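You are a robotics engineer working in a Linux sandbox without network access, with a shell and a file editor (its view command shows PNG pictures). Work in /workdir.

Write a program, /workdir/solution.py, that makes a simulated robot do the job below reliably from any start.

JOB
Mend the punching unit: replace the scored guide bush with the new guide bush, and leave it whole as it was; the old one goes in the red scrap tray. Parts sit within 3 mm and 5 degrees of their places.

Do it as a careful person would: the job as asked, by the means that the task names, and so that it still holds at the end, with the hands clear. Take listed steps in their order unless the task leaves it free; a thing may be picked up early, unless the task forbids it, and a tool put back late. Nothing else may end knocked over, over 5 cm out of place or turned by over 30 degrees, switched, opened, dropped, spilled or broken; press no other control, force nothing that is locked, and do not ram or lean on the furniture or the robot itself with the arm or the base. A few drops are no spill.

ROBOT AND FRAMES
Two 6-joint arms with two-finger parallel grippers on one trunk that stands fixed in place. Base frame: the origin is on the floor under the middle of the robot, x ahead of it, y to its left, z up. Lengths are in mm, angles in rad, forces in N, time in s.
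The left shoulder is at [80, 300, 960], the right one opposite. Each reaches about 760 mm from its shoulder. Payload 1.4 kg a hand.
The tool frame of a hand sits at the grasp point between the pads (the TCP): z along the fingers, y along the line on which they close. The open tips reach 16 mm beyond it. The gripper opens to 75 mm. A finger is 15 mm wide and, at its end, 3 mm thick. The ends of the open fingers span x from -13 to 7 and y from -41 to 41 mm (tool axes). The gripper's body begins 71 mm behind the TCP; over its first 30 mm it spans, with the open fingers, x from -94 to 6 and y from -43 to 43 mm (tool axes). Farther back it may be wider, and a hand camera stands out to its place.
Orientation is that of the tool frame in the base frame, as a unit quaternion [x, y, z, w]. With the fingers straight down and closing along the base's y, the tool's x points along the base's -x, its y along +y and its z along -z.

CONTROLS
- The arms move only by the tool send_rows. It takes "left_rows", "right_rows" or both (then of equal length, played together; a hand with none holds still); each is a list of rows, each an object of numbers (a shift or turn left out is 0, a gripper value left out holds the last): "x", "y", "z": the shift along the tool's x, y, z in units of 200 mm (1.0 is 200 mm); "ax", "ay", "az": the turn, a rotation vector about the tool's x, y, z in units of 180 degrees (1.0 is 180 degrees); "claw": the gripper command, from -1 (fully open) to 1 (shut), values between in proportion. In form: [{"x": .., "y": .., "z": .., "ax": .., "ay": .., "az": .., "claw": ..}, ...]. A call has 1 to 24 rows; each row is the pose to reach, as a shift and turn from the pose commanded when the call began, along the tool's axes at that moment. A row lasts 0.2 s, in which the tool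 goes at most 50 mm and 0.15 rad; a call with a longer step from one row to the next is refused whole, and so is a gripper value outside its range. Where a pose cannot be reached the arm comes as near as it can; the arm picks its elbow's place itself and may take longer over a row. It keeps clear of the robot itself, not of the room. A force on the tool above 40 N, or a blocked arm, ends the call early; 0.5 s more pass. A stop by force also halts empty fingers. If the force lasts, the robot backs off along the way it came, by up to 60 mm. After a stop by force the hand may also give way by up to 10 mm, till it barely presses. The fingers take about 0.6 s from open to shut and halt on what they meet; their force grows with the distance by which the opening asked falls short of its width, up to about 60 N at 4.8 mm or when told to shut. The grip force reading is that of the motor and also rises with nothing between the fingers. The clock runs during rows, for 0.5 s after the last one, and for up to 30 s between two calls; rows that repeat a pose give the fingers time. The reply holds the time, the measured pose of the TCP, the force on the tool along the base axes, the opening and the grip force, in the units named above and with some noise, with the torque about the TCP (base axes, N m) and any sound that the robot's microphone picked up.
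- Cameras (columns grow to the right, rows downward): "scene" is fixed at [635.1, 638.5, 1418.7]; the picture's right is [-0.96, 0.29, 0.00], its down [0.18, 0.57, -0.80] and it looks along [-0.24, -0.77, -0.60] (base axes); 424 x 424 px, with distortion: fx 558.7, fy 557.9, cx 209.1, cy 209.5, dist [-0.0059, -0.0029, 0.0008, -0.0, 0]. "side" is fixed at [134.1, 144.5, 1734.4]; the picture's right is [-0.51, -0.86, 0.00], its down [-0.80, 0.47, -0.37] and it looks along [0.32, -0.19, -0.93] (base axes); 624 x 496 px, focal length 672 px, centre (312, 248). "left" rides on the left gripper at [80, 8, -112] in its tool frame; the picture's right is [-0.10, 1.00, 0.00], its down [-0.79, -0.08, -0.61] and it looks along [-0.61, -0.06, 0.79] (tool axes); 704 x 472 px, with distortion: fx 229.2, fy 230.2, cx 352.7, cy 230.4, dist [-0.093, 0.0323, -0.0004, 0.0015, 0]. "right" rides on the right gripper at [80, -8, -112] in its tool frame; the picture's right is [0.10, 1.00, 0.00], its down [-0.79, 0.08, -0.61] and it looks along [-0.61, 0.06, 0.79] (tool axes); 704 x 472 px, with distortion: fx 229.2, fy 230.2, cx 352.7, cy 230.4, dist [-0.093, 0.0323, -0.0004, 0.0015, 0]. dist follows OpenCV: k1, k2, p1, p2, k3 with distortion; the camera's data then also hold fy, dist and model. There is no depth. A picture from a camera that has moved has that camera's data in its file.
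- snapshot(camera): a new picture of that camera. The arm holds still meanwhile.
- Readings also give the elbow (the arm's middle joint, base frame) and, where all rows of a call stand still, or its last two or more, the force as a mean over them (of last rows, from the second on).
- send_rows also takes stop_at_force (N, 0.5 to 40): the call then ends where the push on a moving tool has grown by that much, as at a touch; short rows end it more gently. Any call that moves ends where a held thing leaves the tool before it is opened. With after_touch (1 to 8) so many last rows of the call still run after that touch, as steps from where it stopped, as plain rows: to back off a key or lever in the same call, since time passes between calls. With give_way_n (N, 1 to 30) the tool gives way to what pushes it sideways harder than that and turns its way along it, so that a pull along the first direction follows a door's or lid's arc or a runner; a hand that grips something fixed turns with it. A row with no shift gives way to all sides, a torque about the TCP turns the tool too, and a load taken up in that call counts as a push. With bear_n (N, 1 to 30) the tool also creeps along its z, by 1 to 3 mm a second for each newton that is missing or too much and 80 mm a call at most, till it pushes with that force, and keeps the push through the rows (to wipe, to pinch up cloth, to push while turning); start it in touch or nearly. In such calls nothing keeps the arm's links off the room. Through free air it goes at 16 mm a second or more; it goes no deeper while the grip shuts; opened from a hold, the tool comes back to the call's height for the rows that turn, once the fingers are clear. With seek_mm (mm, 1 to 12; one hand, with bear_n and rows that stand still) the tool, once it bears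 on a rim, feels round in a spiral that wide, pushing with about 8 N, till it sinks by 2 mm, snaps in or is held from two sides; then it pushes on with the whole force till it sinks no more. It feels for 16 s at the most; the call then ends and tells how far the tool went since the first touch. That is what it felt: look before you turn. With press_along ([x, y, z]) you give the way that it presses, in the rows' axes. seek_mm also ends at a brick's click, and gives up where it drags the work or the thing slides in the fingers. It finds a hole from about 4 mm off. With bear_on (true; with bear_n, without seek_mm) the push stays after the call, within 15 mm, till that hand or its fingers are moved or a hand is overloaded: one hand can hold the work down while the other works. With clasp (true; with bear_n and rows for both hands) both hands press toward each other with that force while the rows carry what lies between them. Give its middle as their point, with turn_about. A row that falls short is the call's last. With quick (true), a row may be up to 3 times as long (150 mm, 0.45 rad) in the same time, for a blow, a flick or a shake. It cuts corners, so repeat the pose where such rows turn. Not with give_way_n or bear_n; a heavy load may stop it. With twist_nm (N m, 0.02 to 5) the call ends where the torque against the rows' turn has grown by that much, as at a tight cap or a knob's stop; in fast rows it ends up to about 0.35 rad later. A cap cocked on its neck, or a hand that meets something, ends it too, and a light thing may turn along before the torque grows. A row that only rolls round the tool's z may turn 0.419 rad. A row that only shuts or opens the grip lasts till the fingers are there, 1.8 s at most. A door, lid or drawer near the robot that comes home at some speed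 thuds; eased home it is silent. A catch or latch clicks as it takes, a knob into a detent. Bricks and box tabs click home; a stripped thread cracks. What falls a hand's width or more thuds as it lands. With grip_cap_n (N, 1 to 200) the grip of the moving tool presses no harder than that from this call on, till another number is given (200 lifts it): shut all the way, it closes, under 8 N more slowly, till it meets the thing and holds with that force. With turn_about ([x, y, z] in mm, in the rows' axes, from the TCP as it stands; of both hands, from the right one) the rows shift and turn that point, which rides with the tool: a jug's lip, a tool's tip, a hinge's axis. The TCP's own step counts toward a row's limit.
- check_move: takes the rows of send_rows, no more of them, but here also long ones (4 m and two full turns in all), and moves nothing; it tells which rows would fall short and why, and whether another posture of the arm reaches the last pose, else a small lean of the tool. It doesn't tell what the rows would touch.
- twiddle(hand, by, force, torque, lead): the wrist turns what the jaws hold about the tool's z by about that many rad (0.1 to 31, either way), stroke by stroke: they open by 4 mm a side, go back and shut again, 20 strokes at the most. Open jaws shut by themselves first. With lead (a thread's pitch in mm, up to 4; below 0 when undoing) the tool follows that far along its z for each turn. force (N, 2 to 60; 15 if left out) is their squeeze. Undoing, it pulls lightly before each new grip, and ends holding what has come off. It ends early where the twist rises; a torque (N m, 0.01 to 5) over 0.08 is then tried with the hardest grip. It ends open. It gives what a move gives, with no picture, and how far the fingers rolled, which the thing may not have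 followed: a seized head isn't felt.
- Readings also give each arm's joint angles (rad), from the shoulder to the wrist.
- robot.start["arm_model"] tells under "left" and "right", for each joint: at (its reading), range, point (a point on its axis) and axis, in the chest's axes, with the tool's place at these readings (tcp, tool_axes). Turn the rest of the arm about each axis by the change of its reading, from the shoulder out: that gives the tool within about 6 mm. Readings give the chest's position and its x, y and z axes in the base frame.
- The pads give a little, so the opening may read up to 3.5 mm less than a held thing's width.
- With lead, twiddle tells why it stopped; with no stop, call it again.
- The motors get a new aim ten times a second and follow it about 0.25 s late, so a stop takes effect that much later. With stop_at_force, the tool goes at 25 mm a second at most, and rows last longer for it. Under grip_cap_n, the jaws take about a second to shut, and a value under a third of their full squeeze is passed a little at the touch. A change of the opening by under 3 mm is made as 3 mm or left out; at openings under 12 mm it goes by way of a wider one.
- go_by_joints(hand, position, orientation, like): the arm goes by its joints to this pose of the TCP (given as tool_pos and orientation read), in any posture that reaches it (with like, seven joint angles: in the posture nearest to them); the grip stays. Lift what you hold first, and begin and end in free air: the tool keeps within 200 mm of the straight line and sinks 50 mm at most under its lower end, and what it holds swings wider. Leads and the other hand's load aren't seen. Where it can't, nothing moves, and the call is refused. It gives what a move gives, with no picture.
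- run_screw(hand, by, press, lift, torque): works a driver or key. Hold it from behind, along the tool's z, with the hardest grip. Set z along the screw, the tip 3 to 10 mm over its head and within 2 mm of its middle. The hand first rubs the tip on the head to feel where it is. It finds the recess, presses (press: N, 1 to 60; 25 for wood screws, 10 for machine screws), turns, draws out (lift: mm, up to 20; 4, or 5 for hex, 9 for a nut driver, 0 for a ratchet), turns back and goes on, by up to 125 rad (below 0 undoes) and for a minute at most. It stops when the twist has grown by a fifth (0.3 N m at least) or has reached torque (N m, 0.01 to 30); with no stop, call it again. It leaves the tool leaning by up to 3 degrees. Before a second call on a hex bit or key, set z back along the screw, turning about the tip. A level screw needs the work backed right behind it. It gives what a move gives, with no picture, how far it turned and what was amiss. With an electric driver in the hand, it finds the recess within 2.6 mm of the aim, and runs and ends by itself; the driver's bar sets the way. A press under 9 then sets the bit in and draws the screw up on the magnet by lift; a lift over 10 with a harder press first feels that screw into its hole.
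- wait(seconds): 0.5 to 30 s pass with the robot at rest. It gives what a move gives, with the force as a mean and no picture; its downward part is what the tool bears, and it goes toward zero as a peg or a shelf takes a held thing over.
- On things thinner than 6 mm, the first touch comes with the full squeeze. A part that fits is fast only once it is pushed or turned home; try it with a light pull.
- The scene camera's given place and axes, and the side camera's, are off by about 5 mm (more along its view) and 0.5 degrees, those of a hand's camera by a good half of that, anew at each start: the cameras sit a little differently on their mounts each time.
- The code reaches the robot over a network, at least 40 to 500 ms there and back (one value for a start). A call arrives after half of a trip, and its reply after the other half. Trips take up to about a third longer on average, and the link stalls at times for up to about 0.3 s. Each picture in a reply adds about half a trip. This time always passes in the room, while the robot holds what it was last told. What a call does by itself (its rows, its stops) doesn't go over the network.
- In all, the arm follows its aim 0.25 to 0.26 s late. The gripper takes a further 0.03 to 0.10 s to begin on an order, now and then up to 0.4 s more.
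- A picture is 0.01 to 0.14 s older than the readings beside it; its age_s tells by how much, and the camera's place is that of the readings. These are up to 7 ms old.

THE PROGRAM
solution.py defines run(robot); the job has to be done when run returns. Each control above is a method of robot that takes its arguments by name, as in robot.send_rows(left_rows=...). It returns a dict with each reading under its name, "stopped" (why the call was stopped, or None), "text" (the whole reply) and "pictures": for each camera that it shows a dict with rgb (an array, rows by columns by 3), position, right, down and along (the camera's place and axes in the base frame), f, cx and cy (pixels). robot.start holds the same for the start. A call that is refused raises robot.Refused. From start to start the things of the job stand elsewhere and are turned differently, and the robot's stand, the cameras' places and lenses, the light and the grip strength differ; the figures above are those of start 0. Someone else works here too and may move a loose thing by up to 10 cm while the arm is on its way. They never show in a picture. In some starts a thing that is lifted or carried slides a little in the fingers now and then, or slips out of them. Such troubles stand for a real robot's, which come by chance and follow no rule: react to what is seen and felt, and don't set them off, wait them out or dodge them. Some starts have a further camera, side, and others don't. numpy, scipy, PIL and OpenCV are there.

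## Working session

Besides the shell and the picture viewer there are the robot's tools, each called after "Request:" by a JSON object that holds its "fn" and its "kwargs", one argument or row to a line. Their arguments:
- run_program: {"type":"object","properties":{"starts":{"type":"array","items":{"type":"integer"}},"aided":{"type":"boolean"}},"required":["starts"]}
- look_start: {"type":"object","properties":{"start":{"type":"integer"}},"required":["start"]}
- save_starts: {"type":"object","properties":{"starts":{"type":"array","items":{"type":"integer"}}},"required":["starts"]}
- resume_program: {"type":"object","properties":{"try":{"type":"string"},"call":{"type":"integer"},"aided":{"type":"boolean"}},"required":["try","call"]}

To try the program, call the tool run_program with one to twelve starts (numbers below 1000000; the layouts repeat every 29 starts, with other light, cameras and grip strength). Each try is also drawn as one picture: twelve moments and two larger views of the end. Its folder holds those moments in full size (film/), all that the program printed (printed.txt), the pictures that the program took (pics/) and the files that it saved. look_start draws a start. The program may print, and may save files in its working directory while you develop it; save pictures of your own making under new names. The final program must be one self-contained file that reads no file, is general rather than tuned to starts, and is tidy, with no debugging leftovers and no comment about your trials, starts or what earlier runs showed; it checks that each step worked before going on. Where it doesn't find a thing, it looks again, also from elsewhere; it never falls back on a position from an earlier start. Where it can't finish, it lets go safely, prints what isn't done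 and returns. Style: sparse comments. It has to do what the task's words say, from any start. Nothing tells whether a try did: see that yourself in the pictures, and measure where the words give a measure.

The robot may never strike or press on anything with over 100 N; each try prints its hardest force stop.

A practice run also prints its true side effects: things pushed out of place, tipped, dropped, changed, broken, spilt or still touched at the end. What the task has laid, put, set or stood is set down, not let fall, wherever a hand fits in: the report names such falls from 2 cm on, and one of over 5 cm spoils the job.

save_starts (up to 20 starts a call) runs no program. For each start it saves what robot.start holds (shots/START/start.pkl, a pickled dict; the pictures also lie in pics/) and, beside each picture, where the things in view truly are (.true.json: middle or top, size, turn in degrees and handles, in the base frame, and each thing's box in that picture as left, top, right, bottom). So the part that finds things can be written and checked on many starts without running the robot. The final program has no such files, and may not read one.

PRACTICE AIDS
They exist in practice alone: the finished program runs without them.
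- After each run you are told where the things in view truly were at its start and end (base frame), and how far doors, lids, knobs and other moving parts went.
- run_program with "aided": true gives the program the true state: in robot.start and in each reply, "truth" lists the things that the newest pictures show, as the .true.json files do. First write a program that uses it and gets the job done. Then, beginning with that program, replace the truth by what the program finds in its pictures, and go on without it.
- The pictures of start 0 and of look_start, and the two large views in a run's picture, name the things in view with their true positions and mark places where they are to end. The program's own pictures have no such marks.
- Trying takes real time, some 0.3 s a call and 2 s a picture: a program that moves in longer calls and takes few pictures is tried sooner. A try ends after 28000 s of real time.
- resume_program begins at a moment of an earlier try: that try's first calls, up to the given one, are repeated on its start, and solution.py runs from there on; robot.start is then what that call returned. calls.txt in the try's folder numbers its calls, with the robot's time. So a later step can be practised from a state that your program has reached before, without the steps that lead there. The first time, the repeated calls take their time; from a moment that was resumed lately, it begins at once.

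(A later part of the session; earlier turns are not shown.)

```bash
cd /workdir && cat dev/p4_job.py
```

```text
SEAT, SPIGOT, REST = vec(0, 0, 44), vec(0, 0, 92), vec(0, 105, TOP)
BORE = vec(0, 0, 46)


def grip_pose(shape, base, heading, pitch):
    R = lean(heading, pitch)
    x = 1 + 4 * np.sin(pitch)
    return base + Z * (shape.level + (7 - x) * np.sin(pitch)) - R @ vec(x, 0, 16), R


class Job:
    def __init__(self, robot):
        self.frame, self.block, self.tray = Thing("frame", FRAME), Thing("tool block", BLOCK), Thing("scrap tray", TRAY)
        self.old, self.new = Thing("scored bush", OLD_BUSH), Thing("new bush", NEW_BUSH)
        self.spring, self.punch = Thing("spring", SPRING), Thing("punch", PUNCH)
        self.things = [self.frame, self.block, self.tray, self.old, self.new, self.spring, self.punch]
        self.hands = [Hand(robot, side, self.things) for side in ("left", "right")]
        self.hand = None
        robot.job = self  #D

    def find_unit(self):
        for pitch, swing in ((25, 0), (40, 0), (25, 25), (25, -25), (10, 0)):
            sightings = []
            for hand in self.hands:
                way = np.sign(hand.shoulder[1]) * rad(swing)
                post = hand.shoulder * (1, 1, 0) + turn(way) @ vec(230, 0, 1050)
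                hand.send(hand.path((vec(*hand.p[:2], max(hand.p[2], 1020)), hand.R), (post, lean(way, rad(pitch))), step=35), 75)
            for hand in self.hands:
                pic = hand.snapshot()
                hand.note(pic, 'lookout')  #D
                fit = find_unit(pic, hand.hider(pic))
                if fit:
                    middle = pic.on_level(pic.project(fit.p + fit.R @ (60 * Z)), BENCH + 60)[0]
                    sightings.append((fit.count * fit.share, np.arctan2(fit.R[1, 0], fit.R[0, 0]), *middle[:2], BENCH))
            if sightings:
                place = vec(*max(sightings)[1:])
                self.hand = min(self.hands, key=lambda hand: norm(hand.shoulder - place[1:]))
                self.hand.state[6:] = place
                self.frame.p, self.old.p, self.spring.p, self.punch.p = np.zeros(3), SEAT, SPIGOT, BORE
                return
        raise Trouble("the punching unit was not found")

    def spot(self, thing, pic, reach=15, centre=None):
        fit = seek(pic, thing.shape, thing.p if centre is None else centre, reach, self.hand.hider(pic, thing))
        if fit:
            thing.R, thing.p = turn(np.arctan2(fit.R[1, 0], fit.R[0, 0])), vec(*fit.p[:2], thing.p[2] if centre is None else centre[2])
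        return fit is not None

    def view(self, target):
        hand = self.hand
        heading = hand.heading(target)
        p = target * (1, 1, 0) + turn(heading) @ vec(-140, 0, 290)
        hand.travel(p, lean(heading, rad(15)))
        return hand.look('view')

    def find(self, *things):
        """Looks from one place after another until all these loose things are seen."""
        targets = [thing.p for thing in things if thing.p is not None]
        for thing in things:
            thing.p = None
        for target in targets + [vec(x, y, 0) for x, y in ((0, 0), (30, -150), (0, 150), (80, -30), (-80, -60), (0, -280), (0, 300))]:
            pic = self.view(target)
            for thing in things:
                if thing.p is None and pic.placed:
                    self.spot(thing, pic, 320, vec(0, 120 if thing is self.tray else -40, 0))
            if all(thing.p is not None for thing in things):
                return
        raise Trouble("not found: " + ", ".join(thing.name for thing in things if thing.p is None))

    def opening(self, part):
        return 2 * part.shape.radius + 22

    def approach_ways(self, part, base, pitch, shape=None):
        """(cost, heading) for holding the part at base, the best first."""
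        ways, points = [], hand_points(self.opening(part))
        for swing in (0, 15, -15, 30, -30, 45, -45, 60, -60):
            heading = self.hand.heading(base) + rad(swing)
            p, R = grip_pose(shape or part.shape, base, heading, pitch)
            P = points @ R.T + p
            room = min([15] + [thing.gap_to(P).min() for thing in self.things
                               if thing is not part and thing.p is not None and thing.top() > P[:, 2].min() + 1])
            ways.append((0.15 * abs(swing) + 0.3 * (15 - room) ** 2, heading))
        return sorted(ways)

    def best_way(self, part, base, lift, pitch, shape=None):
        for cost, heading in self.approach_ways(part, base, pitch, shape)[:4]:
            p, R = grip_pose(shape or part.shape, base, heading, pitch)
            if self.hand.reaches(p, R) and self.hand.reaches(p + lift * Z, R):
                return cost, heading
        return 1000.0, self.hand.heading(base)

    def plan(self, part, lift, goals, liked):
        """The lean and heading for a grip that suits both where the part is and where it goes."""
        plans = []
        for pitch in rad(np.arange(10, 46, 4)):
            cost, heading = self.best_way(part, part.p, lift, pitch)
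            cost += sum(self.best_way(part, base, height, pitch, shape)[0] for shape, base, height in goals)
            plans.append((cost + 0.4 * abs(np.degrees(pitch) - liked), pitch, heading))
        LOG.append(('plan', part.name, min(plans)))  #D
        return min(plans)[1:]

    def pick(self, part, lift, goals, liked):
        hand = self.hand
        for _ in range(4):
            pitch, heading = self.plan(part, lift, goals, liked)
            planned = part.p
            hand.travel(*grip_pose(part.shape, part.p, heading, pitch), self.opening(part))
            if not self.sees(part, hand.look('hover')):
                self.find(part)
                continue
            if norm(part.p - planned) > 10:
                continue
            for _ in range(3):
                p, R = grip_pose(part.shape, part.p, heading, pitch)
                hand.settle(p + 11 * Z, R, 1.2)
                seen = self.sees(part, hand.look('align'))
                miss = grip_pose(part.shape, part.p, heading, pitch)[0] - hand.pose()[0]
                if not seen or norm(miss[:2]) < 1.8:
                    break
            if not seen:
                continue
            hand.sink(-miss[2])
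            pic = hand.look('around')
            miss = grip_pose(part.shape, part.p, heading, pitch)[0] - pic.tcp
            if not self.sees(part, pic) or norm(miss[:2]) > 4:
                continue
            hand.jaws(0)
            if abs(hand.gap + 1 - 2 * part.shape.radius) < 2.5:
                self.take_hold(part, pitch)
                return
            hand.jaws(self.opening(part))
        raise Trouble(f"the {part.name} could not be gripped")

    def sees(self, part, pic):
        if part.p[2] > 0:
            return pic.placed and (self.spot(part, pic, 6) if norm(part.p[:2]) > 20 else True)
        return self.spot(part, pic)

    def take_hold(self, part, pitch):
        hand = self.hand
        pic = hand.look('gripped')
        level = part.p + part.shape.level * Z
        part.p = part.p - pic.axes[:, 1] * ((level - pic.tcp) @ pic.axes[:, 1])
        if part.shape is PARKED:
            part.shape, part.p = PUNCH, part.p - 50 * Z
        part.in_R, part.in_p, part.pitch = pic.axes.T, pic.axes.T @ (part.p - pic.tcp), pitch
        hand.held, hand.sag[2] = part, hand.sag[2] - 3
        part.width = hand.gap

    def watch(self, tag=''):
        """A look that also checks how the held part sits in the fingers."""
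        hand, part = self.hand, self.hand.held
        if hand.gap < part.width - 4:
            hand.look('lost')  #D
            raise Trouble(f"the {part.name} slipped out of the fingers")
        pic = hand.look(tag)
        pivot = pic.tcp + pic.axes @ vec(0, 0, 12)
        turned = np.kron(np.eye(2), pic.axes)
        fit = fit_pose(pic, part.shape.outline, part.R, part.p, turned @ spread((2, 0.5, 2), (0.5, 3, 0.5)) @ turned.T, pivot, hand.hider(pic, part))
        pic.log['notes'].append(('held', round(fit.share, 2), fit.count, (fit.p - part.p).round(1), np.degrees(fit.x[3:]).round(1)))  #D
        return pic

    def carry_pose(self, base, heading):
        """The hand's pose in which the held part stands upright at base."""
        part = self.hand.held
        R = lean(heading, part.pitch)
        R = rot(np.cross(R @ part.in_R[:, 2], Z)) @ R
        return base - R @ part.in_p, R

    def bring(self, base, heading, holder=None, within=0.8):
        """Holds the part still over base, which is given from the holder's place if there is one."""
        hand = self.hand

        def goal():
            return base + holder.p if holder else base

        for _ in range(3):
            hand.travel(*self.carry_pose(goal(), heading))
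            pic = self.watch('over')
            if not holder or self.spot(holder, pic):
                break
            self.find(holder)
        for _ in range(3):
            hand.settle(*self.carry_pose(goal(), heading), 0.75 * within)
            pic = self.watch('hold')
            if holder:
                self.spot(holder, pic, 4)
            if norm((hand.held.p - goal())[:2]) < within:
                return

    def release(self):
        hand, part = self.hand, self.hand.held
        hand.send(hand.path((hand.p - hand.sag[:3] - 2 * Z, hand.R), step=10))
        hand.jaws(self.opening(part))
        hand.held, hand.sag[2] = None, hand.sag[2] + 3
        part.R = I3

    def twist(self, angle, shift, start):
        """Rolls the held part about its axis to angle, aiming shift above where the hand is."""
        hand, (p, R) = self.hand, start
        axis, centre = R @ hand.held.in_R[:, 2], p + R @ hand.held.in_p
        Q = rot(axis * angle)
        p = centre + Q @ (p - centre)
        goal = vec(*p[:2], hand.p[2] + shift), Q @ R
        hand.send(hand.path(goal, step=8))

    def park_punch(self):
        hand, punch = self.hand, self.punch
        self.pick(punch, 105, [(PUNCH, self.block.p - 50 * Z, 105)], 20)
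        hand.rise(50)
        self.watch('lift')
        hand.rise(self.spring.top() + 12 - punch.p[2])
        self.watch('lift')
        heading = self.best_way(punch, self.block.p - 50 * Z, 105, punch.pitch)[1]
        self.bring(40 * Z, heading, self.block)
        hand.sink(punch.p[2] - 15)
        self.watch('in')
        hand.sink(punch.p[2] + 50, 3)
        self.watch('down')
        self.release()
        punch.shape, punch.p = PARKED, punch.p * (1, 1, 0)

    def park_spring(self):
        hand, spring = self.hand, self.spring
        self.pick(spring, 30, [(SPRING, REST, 40)], 20)
        hand.rise(20)
        self.watch('lift')
        hand.travel(*self.carry_pose(REST, self.best_way(spring, REST, 40, spring.pitch)[1]))
        self.watch('over')
        hand.sink(spring.p[2] - TOP, 3)
        self.watch('down')
        self.release()
        spring.p = vec(*spring.p[:2], TOP)

    def scrap_old(self):
        hand, old = self.hand, self.old
        self.pick(old, 60, [], 15)
        start, pull = (hand.p, hand.R), 24
        for k in range(40):
            z = hand.p[2]
            self.twist(rad(20) * (-1) ** k, pull, start)
            if hand.p[2] - start[0][2] > 42:
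                break
            pull = np.clip(pull + 2 * (2.5 - (hand.p[2] - z)), 14, 36)
            if k % 4 == 3:
                self.watch('pull')
        self.watch('pulled')
        inward = self.tray.R.T @ turn(hand.heading(self.tray.p)) @ -X
        spot = self.tray.R @ np.clip(60 * inward, (-26, -12, 0), (26, 12, 0)) + 4 * Z
        p, R = self.carry_pose(self.tray.p + spot, hand.heading(self.tray.p + spot))
        R = hand.eased(p + 45 * Z, R)
        hand.travel(self.tray.p + spot - R @ old.in_p, R)
        self.spot(self.tray, self.watch('over'))
        hand.sink(old.p[2] - 4, 3)
        self.watch('down')
        self.release()
        old.p = vec(*old.p[:2], 4)

    def fit_new(self):
        hand, new = self.hand, self.new
        self.pick(new, 60, [(NEW_BUSH, SEAT, 60)], 15)
        hand.rise(30)
        self.watch('lift')
        self.bring(vec(0, 0, TOP + 10), self.best_way(new, SEAT, 60, new.pitch)[1])
        hand.sink(new.p[2] - TOP + 5)
        self.watch('touch')
        if new.p[2] > TOP - 3:
            hand.send([(hand.aim_p, hand.aim_R)] * 2, bear_n=8, seek_mm=4, press_along=list(map(float, hand.aim_R.T @ hand.R @ -new.in_R[:, 2])))
            hand.aim_p, hand.aim_R = hand.p, hand.R
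            self.watch('sought')
        start, push = (hand.p, hand.R), 20
        for k in range(30):
            z = hand.p[2]
            self.twist(rad(15) * (-1) ** k, -push, start)
            push = np.clip(push + 3 * (3 - (z - hand.p[2])), 14, 50)
            if k % 3 == 2:
                self.watch('push')
                if new.p[2] < SEAT[2] + 1.5:
                    break
        self.release()
        new.p = SEAT

    def refit_spring(self):
        hand, spring = self.hand, self.spring
        self.pick(spring, 40, [(SPRING, SPIGOT, 30)], 20)
        hand.rise(25)
        self.watch('lift')
        self.bring(SPIGOT + 17 * Z, self.best_way(spring, SPIGOT, 30, spring.pitch)[1])
        hand.sink(spring.p[2] - SPIGOT[2])
        self.watch('touch')
        if spring.p[2] > SPIGOT[2] + 3:
            hand.send([(hand.aim_p, hand.aim_R)] * 2, bear_n=4, seek_mm=4, press_along=list(map(float, hand.aim_R.T @ hand.R @ -spring.in_R[:, 2])))
            hand.aim_p, hand.aim_R = hand.p, hand.R
            self.watch('sought')
        self.release()
        spring.p = SPIGOT

    def refit_punch(self):
        hand, punch = self.hand, self.punch
        self.pick(punch, 105, [(PUNCH, BORE, 105)], 20)
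        hand.rise(55)
        self.watch('lift')
        hand.rise(45 - punch.p[2])
        self.watch('lift')
        self.bring(vec(0, 0, 136), self.best_way(punch, BORE, 105, punch.pitch)[1])
        hand.sink(punch.p[2] - 108)
        self.watch('in')
        hand.sink(punch.p[2] - 90)
        self.watch('in')
        hand.sink(punch.p[2] - BORE[2], 3)
        self.watch('down')

    def work(self):
        self.find_unit()
        self.find(self.new, self.block, self.tray)
        self.park_punch()
        self.park_spring()
        self.scrap_old()
        self.fit_new()
        self.refit_spring()
        self.refit_punch()


def run(robot):
    robot = Tape(robot)  #D
    try:
        Job(robot).work()
    except Trouble as trouble:
        print("Not done:", trouble)
    finally:  #D
        pickle.dump(LOG, open('log.pkl', 'wb')); robot.save()  #D
```

```bash
cd /workdir && cat dev/tape.py && cat dev/x3.py && cat dev/x4.py && cat dev/lib.py && cat dev/show.py && cat dev/peck.py && cat dev/pics.py && cat dev/ov.py && cat dev/lay.py && cat dev/lag.py && ls runs
```

```text
SHAPES={k:v for k,v in globals().items() if isinstance(v,(Round,Box))}
def freeze(job):
    if job is None or job.hand is None: return None
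    name={id(v):k for k,v in SHAPES.items()}
    def th(t): d=dict(t.__dict__); d['shape']=name[id(t.shape)]; return d
    def ha(h):
        d={k:v for k,v in h.__dict__.items() if k not in('robot','things','arm')}
        d['held']=h.held and job.things.index(h.held); d['mount']=dict(h.mount.__dict__); return d
    return pickle.dumps(([th(t) for t in job.things],[ha(h) for h in job.hands],job.hands.index(job.hand)))
def restore(robot,run,n):
    start,calls,states=pickle.load(open(f'/workdir/runs/{run}/tape.pkl','rb'))
    robot.start=start; job=Job(robot); robot.job=job
    things,hands,k=pickle.loads(states[n])
    for t,d in zip(job.things,things): t.__dict__.update(d); t.shape=SHAPES[d['shape']]
    for h,d in zip(job.hands,hands):
        h.mount.__dict__.update(d.pop('mount')); h.__dict__.update(d); h.held=None if d['held'] is None else job.things[d['held']]
    job.hand=job.hands[k]
    return job
class Tape:
    def __init__(self,robot):
        self.robot,self.calls,self.states,self.job=robot,[],[],None
        self.start,self.Refused=robot.start,robot.Refused
    def __getattr__(self,name):
        def call(**kw):
            self.states.append(freeze(self.job))
            r=getattr(self.robot,name)(**kw)
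            self.calls.append(name); return r
        return call
    def save(self):
        self.states.append(freeze(self.job)); pickle.dump((self.start,self.calls,self.states),open('tape.pkl','wb'))
CALL,MOUTH=169,99


def run(robot):
    robot=Tape(robot); job=restore(robot,'010_start0',CALL)
    for h in job.hands:
        h.q=h.goal=h.arm.inverse(h.p,h.R,h.q)[0]; h.aim=h.arm.inverse(h.aim_p,h.aim_R,h.q)[0]; h.lead=np.zeros(6); h.trim=h.aim-h.q
    try: go(job)
    finally: pickle.dump(LOG,open('log.pkl','wb')); robot.save()
def go(job):
    hand=job.hand; part=hand.held
    h=job.best_way(part,SEAT if MOUTH==82 else SPIGOT,30,part.pitch)[1]; T=turn(h)
    def to(off,z,gain=.5):
        z+=MOUTH; hand.move(*job.carry_pose(T@vec(*off,z),h),gain=gain); p,R=hand.pose(); tip=T.T@(p+R@part.in_p)
        LOG.append(('tip',str(z),(tip-vec(*off,z)).round(1)))
    off=(0,0)
    to(off,20); to(off,15); job.watch('a'); to(off,12)
    rng=np.random.default_rng(1)
    for k in range(20):
        off=rng.uniform(-1,1,2)*(1.6,1.6)
        to(off,8,.25); to(off,6); job.watch('b'); to(off,4); to(off,2); to(off,0,0); to(off,-2,0); to(off,-7,0)
        pic=job.watch('c'); LOG.append(('peck',str(k),off,T.T@part.p,0))
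        to(off,12,.25)
CALL,MOUTH=169,99


def run(robot):
    robot=Tape(robot); job=restore(robot,'010_start0',CALL)
    for h in job.hands:
        h.q=h.goal=h.arm.inverse(h.p,h.R,h.q)[0]; h.aim=h.arm.inverse(h.aim_p,h.aim_R,h.q)[0]; h.lead=np.zeros(6); h.trim=h.aim-h.q
    try: go(job)
    finally: pickle.dump(LOG,open('log.pkl','wb')); robot.save()
def go(job):
    hand=job.hand; part=hand.held
    h=job.best_way(part,SEAT if MOUTH==82 else SPIGOT,30,part.pitch)[1]; T=turn(h)
    def foot(): p,R=hand.pose(); return T.T@(p+R@part.in_p)-MOUTH*Z
    def to(off,z,gain=.5,tw=0): hand.move(*job.carry_pose(T@vec(*off,z+MOUTH),h+rad(tw)),gain=gain)
    def refit():
        pic=hand.look('w'); f=fit_pose(pic,part.shape.outline,part.R,part.p,spread((2,2,.1),(.5,.5,.01)),None,hand.hider(pic,part))
        part.in_p=pic.axes.T@(f.p-pic.tcp)
    off=(0,0)
    to(off,20); to(off,15); refit(); to(off,12)
    for k in range(12):
        off=turn(k*2.4)[:2,0]*(1.5 if k<6 else 2.5)
        to(off,8,.25); to(off,6); refit(); to(off,4); to(off,2); to(off,0,0); to(off,-2,0); to(off,-8,0)
        txt=[foot()]
        for j in range(4):
            poses=[job.carry_pose(T@vec(0,0,MOUTH-9),h+rad(a)) for a in (5,10,5,0,-5,-10,-5,0)]
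            hand.follow(poses,gain=0); txt.append(foot())
            if txt[-1][2]<-5: break
        LOG.append(('tw',' '.join('(%.1f %.1f %.1f)'%tuple(t) for t in txt)))
        hand.follow([job.carry_pose(T@vec(0,0,MOUTH+z),h+rad(a)) for z,a in ((-4,5),(0,0),(3,-5),(6,0),(9,5),(12,0))],gain=.25)
import sys,pickle,time,glob
exec(''.join(open(f'/workdir/dev/{p}.py').read() for p in ('p1_core','p2_shapes','p3_hand')))
np.set_printoptions(precision=1,suppress=True,linewidth=200)
def load(run):
    return pickle.load(open(f'/workdir/runs/{run}/log.pkl','rb'))
def looks(run): return [l for l in load(run) if l[0]=='look']
def picture(l):
    d=l[4]; pic=Picture(l[2]['pictures'][d['side']]); pic.R,pic.t,pic.tcp,pic.axes,pic.eye=d['R'],d['t'],d['tcp'],d['axes'],d['eye']; pic.gap=d['gap']; return pic
def truth(l,known=None):
    T=dict(known or {}); T.update({t['name']:t for t in l[2].get('truth',[])}); return T
def toW(T,name):
    fr=T['punching unit frame']; yaw=rad(fr['yaw']+90); O=vec(*fr['centre'])-turn(yaw)@vec(0,55.5,41)
    return turn(-yaw)@(vec(*T[name]['centre'])-O),rad(T[name]['yaw']-fr['yaw'])
def crop(pic,C,w,S=400,label='',marks=()):
    c=pic.project(C); k=S/w*((C-pic.t)@pic.R[:,2])/230
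    M=np.array([[-k,0,S/2+k*c[0]],[0,-k,S/2+k*c[1]]])
    a=cv2.warpAffine(pic.img,M,(S,S),flags=cv2.INTER_CUBIC); a=(255*(a.clip(0,255)/max(1,np.percentile(a,99.7))).clip(0,1)**0.8).astype(np.uint8).copy()
    for P in marks:
        for u in pic.project(P)@M[:,:2].T+M[:,2]: cv2.circle(a,(int(u[0]),int(u[1])),1,(0,255,255),-1)
    cv2.putText(a,label,(4,16),0,.5,(0,255,255),1); return a
def sheet(ims,n=4):
    while len(ims)%n: ims.append(ims[0]*0)
    cv2.imwrite('/tmp/v.png',np.vstack([np.hstack(ims[i:i+n]) for i in range(0,len(ims),n)])[...,::-1])
exec(open('/workdir/dev/lib.py').read())
NAME={'punch':('spring collar',85),'spring':('stripper spring',17),'scored bush':('scored guide bush',27.5),'new bush':('guide bush',27.5)}
def f(v): return '('+' '.join(f'{x:.1f}' for x in np.ravel(v))+')'
def fmt(n): return ' '.join(f(x) if isinstance(x,np.ndarray) else str(x) for x in n)
run=sys.argv[1]; a,b=(int(sys.argv[2]),int(sys.argv[3])) if len(sys.argv)>3 else (0,9999); sends='s' in sys.argv[4:]
k=-1; T={}; call=0
for l in load(run):
    if l[0]=='send':
        call+=1
        if sends and a<=k<b: r=l[2]; s=l[1]; print(f"      c{call} n{l[7]} t{r['clock']:.0f} tcp{f(l[5][0])} lag{f(vec(*r[s+'_tool_pos'])-l[3])} F{f(r[s+'_ft_force'])} Mz{r[s+'_moment'][2]} g{r[s+'_finger_gap']} {r['stopped'] or ''}", l[6] and list(l[6]) or '')
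        elif l[2]['stopped'] or 'out of reach' in l[2]['text']:
            if a<=k<b: print('   STOP',call,l[2]['stopped'],[x for x in l[2]['text'].split('\n') if 'reach' in x])
    elif l[0]=='look':
        k+=1; call+=1; T=truth(l,T); d=l[4]
        if not a<=k<b: continue
        t=f"{k} c{call} {l[1]} {d['share']:.2f}/{d['count']} tcp{f(d['tcp'])} g{d['gap']:.1f}"
        if d['held']:
            R,p=d['things'][d['held']]; t+=f" part{f(p)} tilt{f(np.degrees(R[:2,2]))}"
            n,h=NAME[d['held']]
            if n in truth(l) and 'punching unit frame' in T: t+=f" err{f(p+R[:,2]*h-toW(T,n)[0])} T{T[n].get('tilt')}"
        print(t,'|'.join(fmt(n) for n in d['notes']))
    elif l[0] not in('mount',) and a<=k<b: print('  ',fmt(l[:2]),*[f(np.r_[x[0],np.degrees(x[1:])]) if l[0]=='plan' else x for x in l[2:]])
exec(open('/workdir/dev/lib.py').read())
def f(v): return ' '.join(f'{x:4.1f}' for x in np.ravel(v))
row=[];rows=[]
for l in load(sys.argv[1]):
    if l[0]=='tip': row.append(l[2])
    if l[0]=='look': last=l
    if l[0]=='peck':
        r=np.array(row[-7:]); rows.append(r); row=[]
        print('r',f(r[:,0]),'| t',f(r[:,1]),'| at mouth',f(l[2]+r[3:5,:2].mean(0)),'end',f(l[3]),'lift',l[4],'T',[t['tilt'] for t in last[2]['truth'] if t['name']==(sys.argv[2] if len(sys.argv)>2 else 'spring collar')])
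print(np.mean(rows,0).T,np.std(rows,0).T)
exec(open('/workdir/dev/lib.py').read())
L=looks(sys.argv[1]); w=float(sys.argv[3]); C=sys.argv[4] if len(sys.argv)>4 else 'tcp'; ims=[]
for i in map(int,sys.argv[2].split(',')):
    pic=picture(L[i]); c=pic.tcp+Z*float(C[3:] or 0) if C.startswith('tcp') else vec(*map(float,C.split(',')))
    ims.append(crop(pic,c,w,380,f'{i} {L[i][1]}'))
sheet(ims,min(4,len(ims)))
exec(open('/workdir/dev/lib.py').read())
SH={'punch':PUNCH,'spring':SPRING,'scored bush':OLD_BUSH,'new bush':NEW_BUSH}
ims=[]
for a in sys.argv[1:]:
    run,i,name,zc,w=a.split(',');name=[n for n in SH if n.startswith(name)][0]
    l=looks(run)[int(i)]; pic=picture(l); R,p=l[4]['things'][name]
    e=SH[name].outline(R.T@(pic.t-p))[:,:3]@R.T+p
    ims.append(crop(pic,p+R[:,2]*float(zc),float(w),500,i,[e[::2]]))
sheet(ims,min(3,len(ims)))
import sys,pickle,json,os
exec(open('/workdir/dev/p1_core.py').read())
np.set_printoptions(precision=0,suppress=True,linewidth=190)
def truth(s):
    T={}
    for c in ('scene','side','left','right'):
        f=f'/workdir/shots/{s}/pics/000_{c}.true.json'
        if os.path.exists(f):
            for t in json.load(open(f))['things']: T[t['name']]=t
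    return T
if __name__=='__main__':
  for s in range(40):
    T=truth(s); st=pickle.load(open(f'/workdir/shots/{s}/start.pkl','rb'))
    fr=T['punching unit frame']; yaw=rad(fr['yaw']+90); O=vec(*fr['centre'])-turn(yaw)@vec(0,55.5,41)
    def W(n):
        if n not in T: return '-'
        t=T[n]; return f"{(turn(-yaw)@(vec(*t['centre'])-O))[:2]}y{t['yaw']-fr['yaw']:.0f}"
    print(s,O,fr['yaw'],'blk',W('tool block'),'new',W('guide bush'),'tray',W('scrap tray'),'L',vec(*st['left_tool_pos']),'R',vec(*st['right_tool_pos']),'side' in st['pictures'])
exec(open('/workdir/dev/lib.py').read())
run=sys.argv[1]; a,b=int(sys.argv[2]),int(sys.argv[3])
st=pickle.load(open(f'/workdir/runs/{run}/tape.pkl','rb'))[0]
call=0; prev=None
def f(v): return ' '.join(f'{x:4.0f}' for x in np.ravel(v))
for l in load(run):
    if l[0] in('send','look'): call+=1
    if l[0]=='send':
        s=l[1]; A=Arm(st['arm_model'][s],vec(*st['chest position'])); r=l[2]
        q=vec(*r[s+'_joint angles'])[A.keep]; qa=A.inverse(l[3],l[4],q)[0]
        if a<=call<b and prev is not None: print(f'c{call} n{l[7]:2d} g{r[s+"_finger_gap"]:.0f} daim',f((qa-prev[1])*1000),'| dq',f((q-prev[0])*1000),'| lag',f((q-qa)*1000),'| q',q[1:4].round(2).tolist())
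        prev=q,qa
003_start0
004_start0
005_start0
005_start1
005_start3
005_start7
006_start0
006_start7
007_start0
008_start0
009_start16
009_start17
009_start18
009_start2
009_start22
009_start25
009_start27
009_start28
009_start3
009_start4
009_start5
009_start9
010_start0
011_start0
012_start0
013_start0
014_start0
015_start0
016_start0
017_start0
018_start0
```

```bash
cd /workdir && python3 dev/lay.py | head -40; ls runs/018*; ls start0 start0/pics
```

```text
0 [ 483. -122.  740.] -90.0 blk [-20. -94.]y0 new [-68. -38.]y73 tray [-10. 222.]y0 L [ 306.  301. 1021.] R [ 322. -228. 1021.] True
1 [ 483. -122.  740.] -90.0 blk [-20. -94.]y0 new [   6. -172.]y-67 tray [-10. 222.]y0 L [ 265.   77. 1021.] R [ 287. -174. 1021.] True
2 [ 483. -172.  740.] -90.0 blk [-20. -94.]y0 new [ -54. -184.]y81 tray - L [ 307.  297. 1022.] R [ 317. -234. 1021.] True
3 [ 483. -122.  740.] -90.0 blk [-20. -94.]y0 new [ 66. -88.]y170 tray [-10. 222.]y0 L [ 264.   80. 1022.] R [ 289. -169. 1022.] True
4 [ 483. -122.  740.] -90.0 blk [   8. -124.]y13 new [ -66. -130.]y61 tray [-10. 222.]y0 L [ 307.  302. 1019.] R [ 283. -176. 1021.] True
5 [ 483. -122.  740.] -90.0 blk [-20. -94.]y0 new [-62. -12.]y91 tray [-10. 222.]y0 L [ 263.   81. 1021.] R [ 323. -227. 1021.] True
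6 [ 483. -122.  740.] -90.0 blk [-20. -94.]y0 new [  19. -178.]y-3 tray [-10. 222.]y0 L [ 264.   77. 1022.] R [ 276. -187. 1021.] True
7 [ 483. -122.  740.] -90.0 blk [-20. -94.]y0 new [-80.  -8.]y202 tray [-10. 222.]y0 L [ 267.   51. 1022.] R [ 285. -180. 1021.] True
8 [ 483. -122.  740.] -90.0 blk [-20. -94.]y0 new [-69. -32.]y-71 tray [-10. 222.]y0 L [ 306.  302. 1021.] R [ 274. -190. 1021.] True
9 [ 362. -463.  740.] -135.0 blk [-20. -93.]y0 new [-75.  23.]y16 tray - L [ 309.  297. 1021.] R [ 157. -540. 1021.] True
10 [ 483. -122.  740.] -90.0 blk [-20. -94.]y0 new [  53. -178.]y120 tray [-10. 222.]y0 L [ 266.   73. 1022.] R [ 300. -257. 1021.] True
11 [ 483. -122.  740.] -90.0 blk [-20. -94.]y0 new [-76.  -4.]y237 tray [-10. 222.]y0 L [ 269.   61. 1022.] R [ 282. -177. 1020.] True
12 [ 483. -122.  740.] -90.0 blk [-20. -94.]y0 new [ -41. -170.]y-18 tray [-10. 222.]y0 L [ 307.  297. 1021.] R [ 304. -251. 1021.] True
13 [ 483. -122.  740.] -90.0 blk [-20. -94.]y0 new [ -23. -176.]y221 tray [-10. 222.]y0 L [ 265.   72. 1022.] R [ 316. -238. 1021.] True
14 [ 483. -122.  740.] -90.0 blk [-20. -94.]y0 new [ -14. -192.]y79 tray [-10. 222.]y0 L [ 269.   63. 1022.] R [ 281. -186. 1020.] True
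15 [ 483. -122.  740.] -90.0 blk [-20. -94.]y0 new [ -63. -190.]y108 tray [-10. 222.]y0 L [ 268.   63. 1022.] R [ 311. -244. 1022.] True
16 [ 483. -172.  740.] -90.0 blk [ -12. -122.]y-4 new [ -88. -142.]y181 tray [-10. 222.]y0 L [ 306.  301. 1020.] R [ 300. -256. 1021.] True
17 [ 483. -122.  740.] -90.0 blk [-20. -94.]y0 new [ 83. -74.]y-88 tray [-10. 222.]y0 L [ 269.   60. 1022.] R [ 285. -175. 1022.] True
18 [534. 220. 740.] -45.0 blk - new [ 70. -63.]y37 tray [-10. 222.]y0 L [ 322.  318. 1022.] R [ 390. -225.  886.] True
19 [ 483. -122.  740.] -90.0 blk [-20. -94.]y0 new [  34. -182.]y191 tray [-10. 222.]y0 L [ 307.  301. 1022.] R [ 302. -253. 1021.] True
20 [ 483. -122.  740.] -90.0 blk [-20. -94.]y0 new [ -61. -176.]y268 tray [-10. 222.]y0 L [ 270.   55. 1021.] R [ 303. -253. 1021.] True
21 [ 483. -122.  740.] -90.0 blk [-20. -94.]y0 new [ -24. -180.]y-27 tray [-10. 222.]y0 L [ 267.   65. 1022.] R [ 320. -229. 1021.] True
22 [ 483. -172.  740.] -90.0 blk [-20. -94.]y0 new [ -89. -186.]y244 tray [-10. 222.]y0 L [ 302.  300. 1020.] R [ 294. -264. 1021.] True
23 [ 483. -122.  740.] -90.0 blk [-20. -94.]y0 new [-79. -36.]y264 tray [-10. 222.]y0 L [ 261.   78. 1022.] R [ 291. -162. 1022.] True
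24 [ 483. -122.  740.] -90.0 blk [-20. -94.]y0 new [ -44. -204.]y104 tray [-10. 222.]y0 L [ 307.  300. 1022.] R [ 315. -238. 1021.] True
25 [ 483. -122.  740.] -90.0 blk [  10. -128.]y-6 new [ -66. -128.]y249 tray [-10. 222.]y0 L [ 306.  301. 1020.] R [ 319. -233. 1021.] True
26 [ 483. -122.  740.] -90.0 blk [-20. -94.]y0 new [-68.  -8.]y131 tray [-10. 222.]y0 L [ 307.  296. 1022.] R [ 276. -189. 1021.] True
27 [463. 220. 740.] -45.0 blk [-20. -93.]y0 new [ 70. -20.]y-18 tray [-10. 222.]y0 L [ 253.  304. 1020.] R [ 302. -246.  883.] True
28 [ 483. -122.  740.] -90.0 blk [-20. -94.]y0 new [-120.  -16.]y177 tray [-10. 222.]y0 L [ 309.  300. 1024.] R [ 301. -155. 1025.] True
29 [ 483. -122.  740.] -90.0 blk [-20. -94.]y0 new [-68. -38.]y73 tray [-10. 222.]y0 L [ 306.  301. 1020.] R [ 280. -185. 1021.] True
30 [ 483. -122.  740.] -90.0 blk [-20. -94.]y0 new [   6. -172.]y-67 tray [-10. 222.]y0 L [ 306.  299. 1020.] R [ 283. -182. 1020.] True
31 [ 483. -172.  740.] -90.0 blk [-20. -94.]y0 new [ -54. -184.]y81 tray [-10. 222.]y0 L [ 307.  302. 1021.] R [ 272. -284. 1020.] True
32 [ 483. -122.  740.] -90.0 blk [-20. -94.]y0 new [ 66. -88.]y170 tray [-10. 222.]y0 L [ 268.   57. 1022.] R [ 281. -184. 1022.] True
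33 [ 483. -122.  740.] -90.0 blk [   8. -124.]y13 new [ -66. -130.]y61 tray [-10. 222.]y0 L [ 307.  301. 1020.] R [ 314. -238. 1021.] True
34 [ 483. -122.  740.] -90.0 blk [-20. -94.]y0 new [-62. -12.]y91 tray [-10. 222.]y0 L [ 307.  301. 1020.] R [ 281. -185. 1021.] True
35 [ 483. -122.  740.] -90.0 blk [-20. -94.]y0 new [  19. -178.]y-3 tray [-10. 222.]y0 L [ 306.  300. 1021.] R [ 285. -169. 1021.] True
36 [ 483. -122.  740.] -90.0 blk [-20. -94.]y0 new [-80.  -8.]y202 tray [-10. 222.]y0 L [ 306.  302. 1021.] R [ 287. -171. 1022.] True
37 [ 483. -122.  740.] -90.0 blk [-20. -94.]y0 new [-69. -32.]y-71 tray [-10. 222.]y0 L [ 266.   73. 1022.] R [ 322. -228. 1021.] True
38 [ 362. -463.  740.] -135.0 blk [-20. -93.]y0 new [-75.  23.]y16 tray - L [ 308.  297. 1021.] R [ 157. -539. 1021.] True
39 [ 483. -122.  740.] -90.0 blk [-20. -94.]y0 new [  53. -178.]y120 tray [-10. 222.]y0 L [ 307.  300. 1020.] R [ 281. -184. 1021.] True
calls.txt
film
film.png
log.pkl
pics
printed.txt
solution.py
tape.pkl
start0:
pics

start0/pics:
000_left.json
000_left.png
000_right.json
000_right.png
000_scene.json
000_scene.png
000_side.json
000_side.png
```

View /workdir/runs/010_start0/film.png

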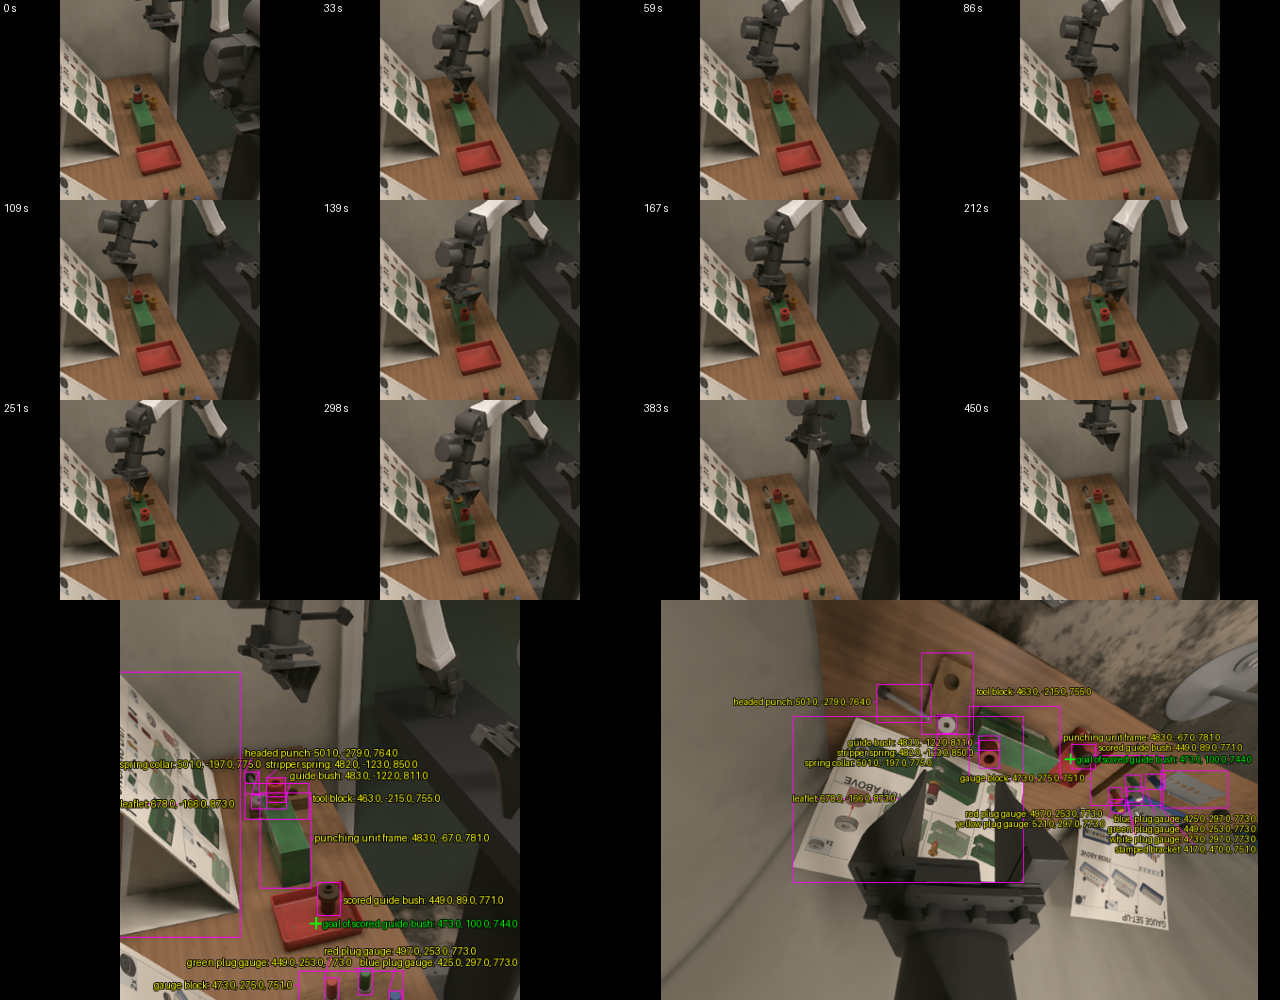

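```bash
cd /workdir && python3 dev/show.py 010_start0 | cut -c1-200 | head -100; cat runs/010_start0/calls.txt | tail -5
```

```text
0 c3 lookout 0.00/0 tcp(289.8 300.0 1050.8) g74.9 
1 c4 lookout 0.00/0 tcp(291.9 -300.2 1049.5) g74.9 
2 c6 view 0.92/224 tcp(-139.1 -62.7 289.1) g74.9 seek 0.79 0.64 146 (-66.9 -35.8 -0.0)|seek 0.77 0.85 193 (14.6 -91.7 -0.1)|seek 0.78 0.66 121 (-5.1 225.4 0.0)
   plan punch (0.8 18.0 22.1)
3 c8 hover 0.98/248 tcp(-13.6 -0.9 146.5) g55.1 
4 c10 align 0.98/258 tcp(-5.0 1.5 153.7) g55.1 
5 c12 align 0.98/258 tcp(-1.5 -1.0 155.6) g55.1 
6 c14 around 0.98/255 tcp(-3.4 -1.7 143.8) g55.1 
7 c16 gripped 0.98/259 tcp(-3.4 -1.6 143.8) g32.3 
8 c18 lift 0.93/246 tcp(-3.7 -2.4 189.9) g32.3 part(-2.2 -1.5 92.1) tilt(1.2 0.3) err(0.6 -0.6 -0.9) T1 held 0.9 170 (0.4 0.2 1.1) (0.3 -0.8 -0.0)
9 c20 lift 0.91/241 tcp(-5.1 -4.1 244.7) g32.3 part(-3.6 -2.8 146.8) tilt(1.2 0.1) err(0.2 -1.2 -1.2) T1 held 0.89 210 (1.0 0.4 0.3) (0.2 -0.6 -0.0)
10 c22 over 0.97/249 tcp(7.2 -92.7 146.2) g32.3 part(8.5 -92.8 48.3) tilt(1.4 0.5) err(0.6 0.4 -0.7) T1 held 0.91 214 (1.1 0.4 0.4) (0.3 -0.7 0.0)|seek 0.75 0.64 145 (14.4 -91.6 -0.2)
11 c26 hold 0.98/252 tcp(10.3 -93.5 135.6) g32.3 part(14.1 -93.0 37.9) tilt(-0.0 0.2) err(0.0 0.7 -0.1) T0 held 0.88 209 (1.1 0.4 0.4) (0.2 -0.8 0.0)|seek 0.8 0.66 142 (14.3 -91.6 -0.2)
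12 c30 hold 0.99/253 tcp(8.4 -92.5 137.8) g32.3 part(11.9 -92.2 40.0) tilt(0.1 0.3) err(0.1 -0.4 -0.0) T0 held 0.89 212 (1.2 0.4 0.5) (0.3 -0.8 0.0)|seek 0.78 0.65 142 (14.1 -91.9 -0.2)
13 c34 hold 0.97/248 tcp(10.4 -92.2 138.9) g32.3 part(14.0 -91.3 41.1) tilt(0.1 -0.1) err(0.1 0.0 0.1) T0 held 0.88 208 (0.9 0.2 0.4) (0.1 -0.6 0.0)|seek 0.79 0.67 144 (14.2 -91.9 -0.2)
14 c37 in 0.99/254 tcp(12.5 -91.9 114.7) g32.3 part(18.4 -90.4 17.0) tilt(-1.3 -0.5) err(0.5 0.4 0.0) T1 held 0.6 125 (7.4 2.5 -1.1) (1.1 -3.8 0.0)
15 c40 down 0.98/239 tcp(13.4 -91.3 66.7) g32.3 part(19.4 -89.7 -30.9) tilt(-1.3 -0.5) err(0.4 0.0 0.0) T1 held 0.46 72 (5.3 1.6 -0.8) (0.7 -2.7 0.0)
   plan spring (0.8 18.0 23.0)
16 c45 hover 0.98/258 tcp(1.4 -2.5 163.9) g52.5 
17 c48 align 0.98/247 tcp(-3.5 -0.1 129.8) g52.5 
18 c51 around 0.98/243 tcp(-1.8 0.8 118.6) g52.5 
19 c53 gripped 0.98/251 tcp(-1.3 0.2 118.5) g30.4 
20 c55 lift 0.98/256 tcp(-2.2 -0.4 134.8) g30.4 part(-1.7 -0.3 108.3) tilt(1.1 0.4) err(0.7 -0.7 0.3) T1 held 0.91 106 (1.1 1.0 -1.1) (0.6 -1.8 -0.0)
21 c58 over 0.98/230 tcp(-2.5 100.2 130.9) g30.4 part(-1.6 100.4 104.4) tilt(0.2 0.7) err(0.5 0.1 0.4) T1 held 0.96 112 (1.1 1.3 -1.2) (0.8 -1.7 0.0)
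22 c61 down 0.99/226 tcp(0.4 101.7 108.7) g30.4 part(1.5 102.1 82.2) tilt(-0.5 0.1) err(0.4 0.6 0.2) T1 held 0.95 80 (0.6 0.5 -0.7) (0.3 -1.6 -0.0)
   plan scored bush (0.4 14.0 23.0)
23 c66 hover 0.98/230 tcp(-3.3 -0.2 128.5) g57.4 
24 c69 align 0.98/226 tcp(-1.8 -2.5 110.9) g57.4 
25 c72 around 0.98/225 tcp(-1.7 -2.3 101.0) g57.4 
26 c74 gripped 0.99/222 tcp(-1.8 -0.8 101.0) g35.0 
27 c79 pull 1.00/247 tcp(-2.7 -0.5 106.0) g34.6 part(-2.3 -0.9 49.1) tilt(1.6 0.7) err(-1.6 -0.1 -0.5) T2 held 0.79 123 (2.5 0.5 -0.2) (0.6 -2.9 0.0)
28 c84 pull 1.00/253 tcp(-3.8 -0.9 122.5) g34.3 part(-3.5 -1.0 65.5) tilt(1.6 0.4) err(-1.8 -0.3 -1.0) T3 held 0.7 111 (2.8 0.5 -0.0) (0.6 -2.9 -0.0)
29 c89 pull 0.99/256 tcp(-3.9 -0.2 133.1) g34.3 part(-3.4 -0.5 76.1) tilt(1.5 0.4) err(-1.7 -0.8 -0.4) T3 held 0.75 128 (3.6 0.9 -0.6) (0.9 -3.4 0.0)
30 c93 pulled 0.88/196 tcp(-4.2 -4.0 141.3) g34.3 part(-4.3 -3.7 84.3) tilt(1.5 1.1) err(-0.6 -1.7 -1.2) T3 held 0.76 154 (2.7 2.9 -0.4) (3.0 -2.7 -0.0)
31 c96 over 0.97/112 tcp(-40.3 201.0 108.5) g34.3 part(-33.6 208.1 52.3) tilt(-5.5 -5.7) err(-1.2 -3.1 -0.4) T12 held 0.86 172 (3.8 4.9 0.3) (5.1 -3.9 0.1)|seek 0.74 0.61 129 (-8.0 221.9 -0.3)
32 c101 down 0.78/90 tcp(-42.3 200.2 61.6) g34.3 part(-35.6 207.4 5.5) tilt(-5.5 -5.8) err(-1.2 -2.9 -0.3) T13 held 0.79 121 (3.1 3.4 0.7) (4.0 -3.8 -0.0)
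   plan new bush (0.4 14.0 22.0)
33 c106 hover 0.97/176 tcp(-62.4 -31.6 96.9) g57.4 seek 0.72 0.79 184 (-68.1 -36.0 -0.1)
34 c110 align 0.98/91 tcp(-70.6 -38.9 68.1) g57.4 seek 0.72 0.75 177 (-68.4 -36.2 -0.1)
35 c112 align 0.96/90 tcp(-70.3 -37.2 68.8) g57.4 seek 0.76 0.81 192 (-68.3 -36.1 -0.1)
36 c115 around 1.00/67 tcp(-67.8 -36.1 57.5) g57.4 seek 0.74 0.73 174 (-68.3 -36.1 -0.2)
37 c117 gripped 1.00/83 tcp(-68.1 -35.9 57.0) g34.6 
38 c119 lift 1.00/106 tcp(-74.4 -38.8 82.0) g34.6 part(-76.2 -39.5 25.0) tilt(1.7 0.6) err(-0.4 -0.7 -0.5) T2 held 0.83 176 (2.9 1.6 -1.8) (0.7 -1.5 -0.0)
39 c122 over 0.95/232 tcp(-2.1 -3.3 158.3) g34.6 part(-2.6 -3.4 101.3) tilt(0.3 -0.1) err(-0.5 -0.9 -0.2) T0 held 0.79 164 (3.4 1.8 -1.4) (1.0 -2.2 -0.0)
40 c126 hold 0.96/231 tcp(-2.5 1.3 146.1) g34.6 part(-3.1 0.9 89.1) tilt(0.4 0.3) err(-0.9 -1.5 -0.4) T1 held 0.83 172 (3.5 2.0 -1.6) (1.1 -2.1 -0.0)
41 c130 hold 0.95/232 tcp(1.0 0.0 151.2) g34.6 part(0.9 -0.2 94.2) tilt(-0.1 0.1) err(-0.1 -0.7 -0.3) T0 held 0.75 157 (3.5 1.9 -1.6) (1.0 -2.0 0.0)
42 c134 hold 0.93/228 tcp(0.9 0.3 150.3) g34.3 part(0.8 0.3 93.3) tilt(-0.1 -0.1) err(-0.2 -1.3 -0.2) T0 held 0.73 152 (3.7 1.9 -1.7) (1.0 -2.2 -0.0)
43 c136 touch 0.97/231 tcp(-0.4 -0.1 134.6) g34.3 part(-0.2 -0.1 77.6) tilt(-0.4 -0.2) err(-0.4 -0.6 0.1) T0 held 0.82 145 (2.9 1.3 -1.2) (0.6 -1.6 -0.0)
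44 c140 push 0.94/211 tcp(0.1 -0.4 109.5) g34.3 part(0.4 -0.5 52.5) tilt(-0.4 -0.1) err(0.2 -1.0 -0.0) T1 held 0.86 135 (2.2 1.9 -1.9) (0.3 -0.4 -0.0)
45 c144 push 0.98/229 tcp(-0.3 0.5 100.4) g34.3 part(0.4 0.8 43.4) tilt(-0.9 -0.4) err(0.0 0.1 -0.1) T0 held 0.84 107 (0.8 0.1 -0.1) (-0.1 -0.0 -0.0)
   plan spring (0.8 18.0 33.8)
46 c149 hover 0.95/207 tcp(4.0 99.3 159.0) g53.5 seek 0.87 0.89 116 (-1.0 100.3 82.0)
47 c152 align 0.97/238 tcp(-5.2 99.8 119.2) g53.5 seek 0.9 0.88 114 (-1.2 100.1 82.0)
48 c154 align 0.99/245 tcp(-4.3 97.7 120.4) g53.5 seek 0.89 0.88 115 (-1.2 100.0 82.0)
49 c157 around 0.99/237 tcp(-4.0 98.1 110.2) g53.5 seek 0.89 0.84 109 (-1.2 100.3 82.1)
50 c159 gripped 1.00/240 tcp(-3.8 98.4 109.9) g30.4 
51 c161 lift 0.97/233 tcp(-4.1 98.5 136.7) g30.4 part(-1.6 99.9 108.8) tilt(0.6 0.5) err(-1.5 -1.4 -0.2) T1 held 0.92 105 (1.4 1.2 -0.4) (0.8 -1.4 0.0)
52 c163 over 0.98/253 tcp(-5.2 -0.2 143.1) g30.4 part(-2.8 0.9 115.1) tilt(1.1 0.2) err(-1.4 -0.5 0.1) T1 held 0.91 104 (1.8 1.2 -0.6) (0.7 -1.6 -0.0)
53 c167 hold 0.98/256 tcp(-2.6 -2.6 137.8) g30.4 part(0.4 -1.3 109.9) tilt(-0.1 -0.2) err(-0.6 -0.9 -0.1) T0 held 0.96 109 (1.7 1.0 -0.5) (0.6 -1.6 -0.0)
54 c169 hold 0.97/251 tcp(-3.1 -1.1 139.0) g30.4 part(-0.1 0.2 111.1) tilt(-0.0 -0.2) err(-1.1 -0.3 0.1) T0 held 0.94 108 (1.9 1.3 -0.6) (0.7 -1.7 -0.0)
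55 c172 touch 0.98/254 tcp(-1.3 -0.3 126.7) g30.4 part(2.2 1.2 98.9) tilt(-0.9 -0.6) err(-1.1 -0.5 -0.1) T1 held 0.85 97 (2.2 1.4 -0.8) (0.6 -1.5 -0.0)
56 c174 sought 0.98/256 tcp(-1.4 -0.6 126.9) g30.4 part(3.9 2.4 99.5) tilt(-4.8 -3.7) err(-0.5 -0.2 -0.6) T3 held 0.79 88 (1.9 1.3 -0.9) (-0.7 1.2 0.0)
   plan punch (0.8 18.0 11.4)
57 c179 hover 0.98/250 tcp(6.5 -95.9 137.6) g56.1 seek 0.23 0.22 52 (27.2 -88.3 -0.0)|seek 0.14 0.3 70 (14.3 -102.7 -0.0)
58 c181 view 0.92/241 tcp(-110.3 -122.5 275.8) g56.1 seek 0.38 0.6 70 (-13.4 -12.6 -0.0)|seek 0.34 0.31 34 (-200.8 -134.3 -0.0)
59 c183 view 0.94/222 tcp(-126.6 -60.8 278.0) g56.1 seek 0.37 0.43 82 (-21.4 -17.3 0.0)|seek 0.32 0.49 132 (-67.9 160.1 0.0)
60 c185 view 0.97/255 tcp(-110.2 -157.3 280.6) g56.1 seek 0.38 0.53 79 (-13.3 -14.8 -0.0)|seek 0.36 0.95 41 (149.9 -218.0 -0.0)
61 c187 view 0.97/274 tcp(-109.4 58.8 277.4) g56.1 seek 0.35 0.47 64 (-162.0 -4.7 0.0)|seek 0.34 0.5 136 (-64.2 174.5 0.0)
62 c189 view 0.94/248 tcp(-54.3 -68.3 269.8) g56.1 seek 0.43 0.67 37 (100.4 78.8 -0.0)
   plan punch (20.9 42.0 71.6)
63 c191 hover 0.61/107 tcp(88.5 58.5 121.2) g56.1 seek 0.23 0.25 69 (110.9 84.2 -0.1)|seek 0.15 0.23 61 (86.7 84.0 0.0)
64 c193 view 0.95/252 tcp(-23.6 22.1 263.1) g56.1 seek 0.34 0.0 0 (10.0 -3.0 0.0)|seek 0.32 0.43 107 (17.6 -71.8 -0.0)
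65 c195 view 0.92/224 tcp(-125.7 -60.0 284.7) g56.1 seek 0.3 0.46 124 (-67.5 159.0 0.0)|seek 0.3 0.51 110 (-172.6 -70.7 0.0)
66 c197 view 0.97/254 tcp(-111.7 -158.2 283.2) g56.1 seek 0.38 0.51 73 (-12.9 -14.5 -0.0)|seek 0.34 0.48 130 (155.8 -54.3 -0.0)
67 c199 view 0.96/271 tcp(-109.1 56.7 274.0) g56.1 seek 0.33 0.51 139 (-64.0 174.5 -0.0)|seek 0.33 0.5 75 (-161.4 -3.8 0.0)
68 c201 view 0.89/238 tcp(-53.8 -67.8 267.3) g56.1 seek 0.45 0.68 44 (100.4 79.1 -0.0)
   plan punch (78.2 38.0 -3.2)
69 c203 hover 0.96/55 tcp(84.0 67.6 119.6) g56.1 seek 0.19 0.24 65 (99.0 65.2 0.0)|seek 0.16 0.26 66 (98.9 85.3 -0.0)
70 c205 view 0.94/251 tcp(-27.6 17.7 260.4) g56.1 seek 0.46 0.66 23 (12.9 -7.7 -0.0)
   plan punch (191.5 18.0 -38.1)
71 c207 hover 1.00/219 tcp(1.7 -10.6 148.8) g56.1 seek 0.1 0.0 0 (2.4 2.8 0.0)|seek 0.05 0.47 23 (-3.2 -17.3 -0.0)
72 c210 view 0.93/223 tcp(-115.0 -60.2 272.5) g56.1 seek 0.34 0.44 70 (-186.1 -110.7 -0.0)|seek 0.34 0.35 33 (-203.2 -96.2 0.0)
73 c212 view 0.95/225 tcp(-128.1 -59.5 279.1) g56.1 seek 0.35 0.53 116 (-172.6 -66.6 0.0)|seek 0.34 0.38 73 (-22.0 -17.9 0.0)
74 c214 view 0.97/255 tcp(-111.1 -157.1 282.1) g56.1 seek 0.36 0.55 76 (-12.4 -13.8 -0.0)|seek 0.34 0.46 125 (155.7 -53.9 0.0)
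75 c216 view 0.95/270 tcp(-108.8 57.5 277.7) g56.1 seek 0.35 0.5 136 (-63.7 174.8 0.0)|seek 0.34 0.59 51 (-12.5 0.9 -0.0)
76 c218 view 0.95/252 tcp(-57.2 -69.3 268.5) g56.1 seek 0.43 0.62 39 (99.7 78.9 -0.0)
214 441.3 s snapshot
215 446.1 s send_rows
216 446.3 s snapshot
217 450.2 s send_rows
218 450.4 s snapshot
```

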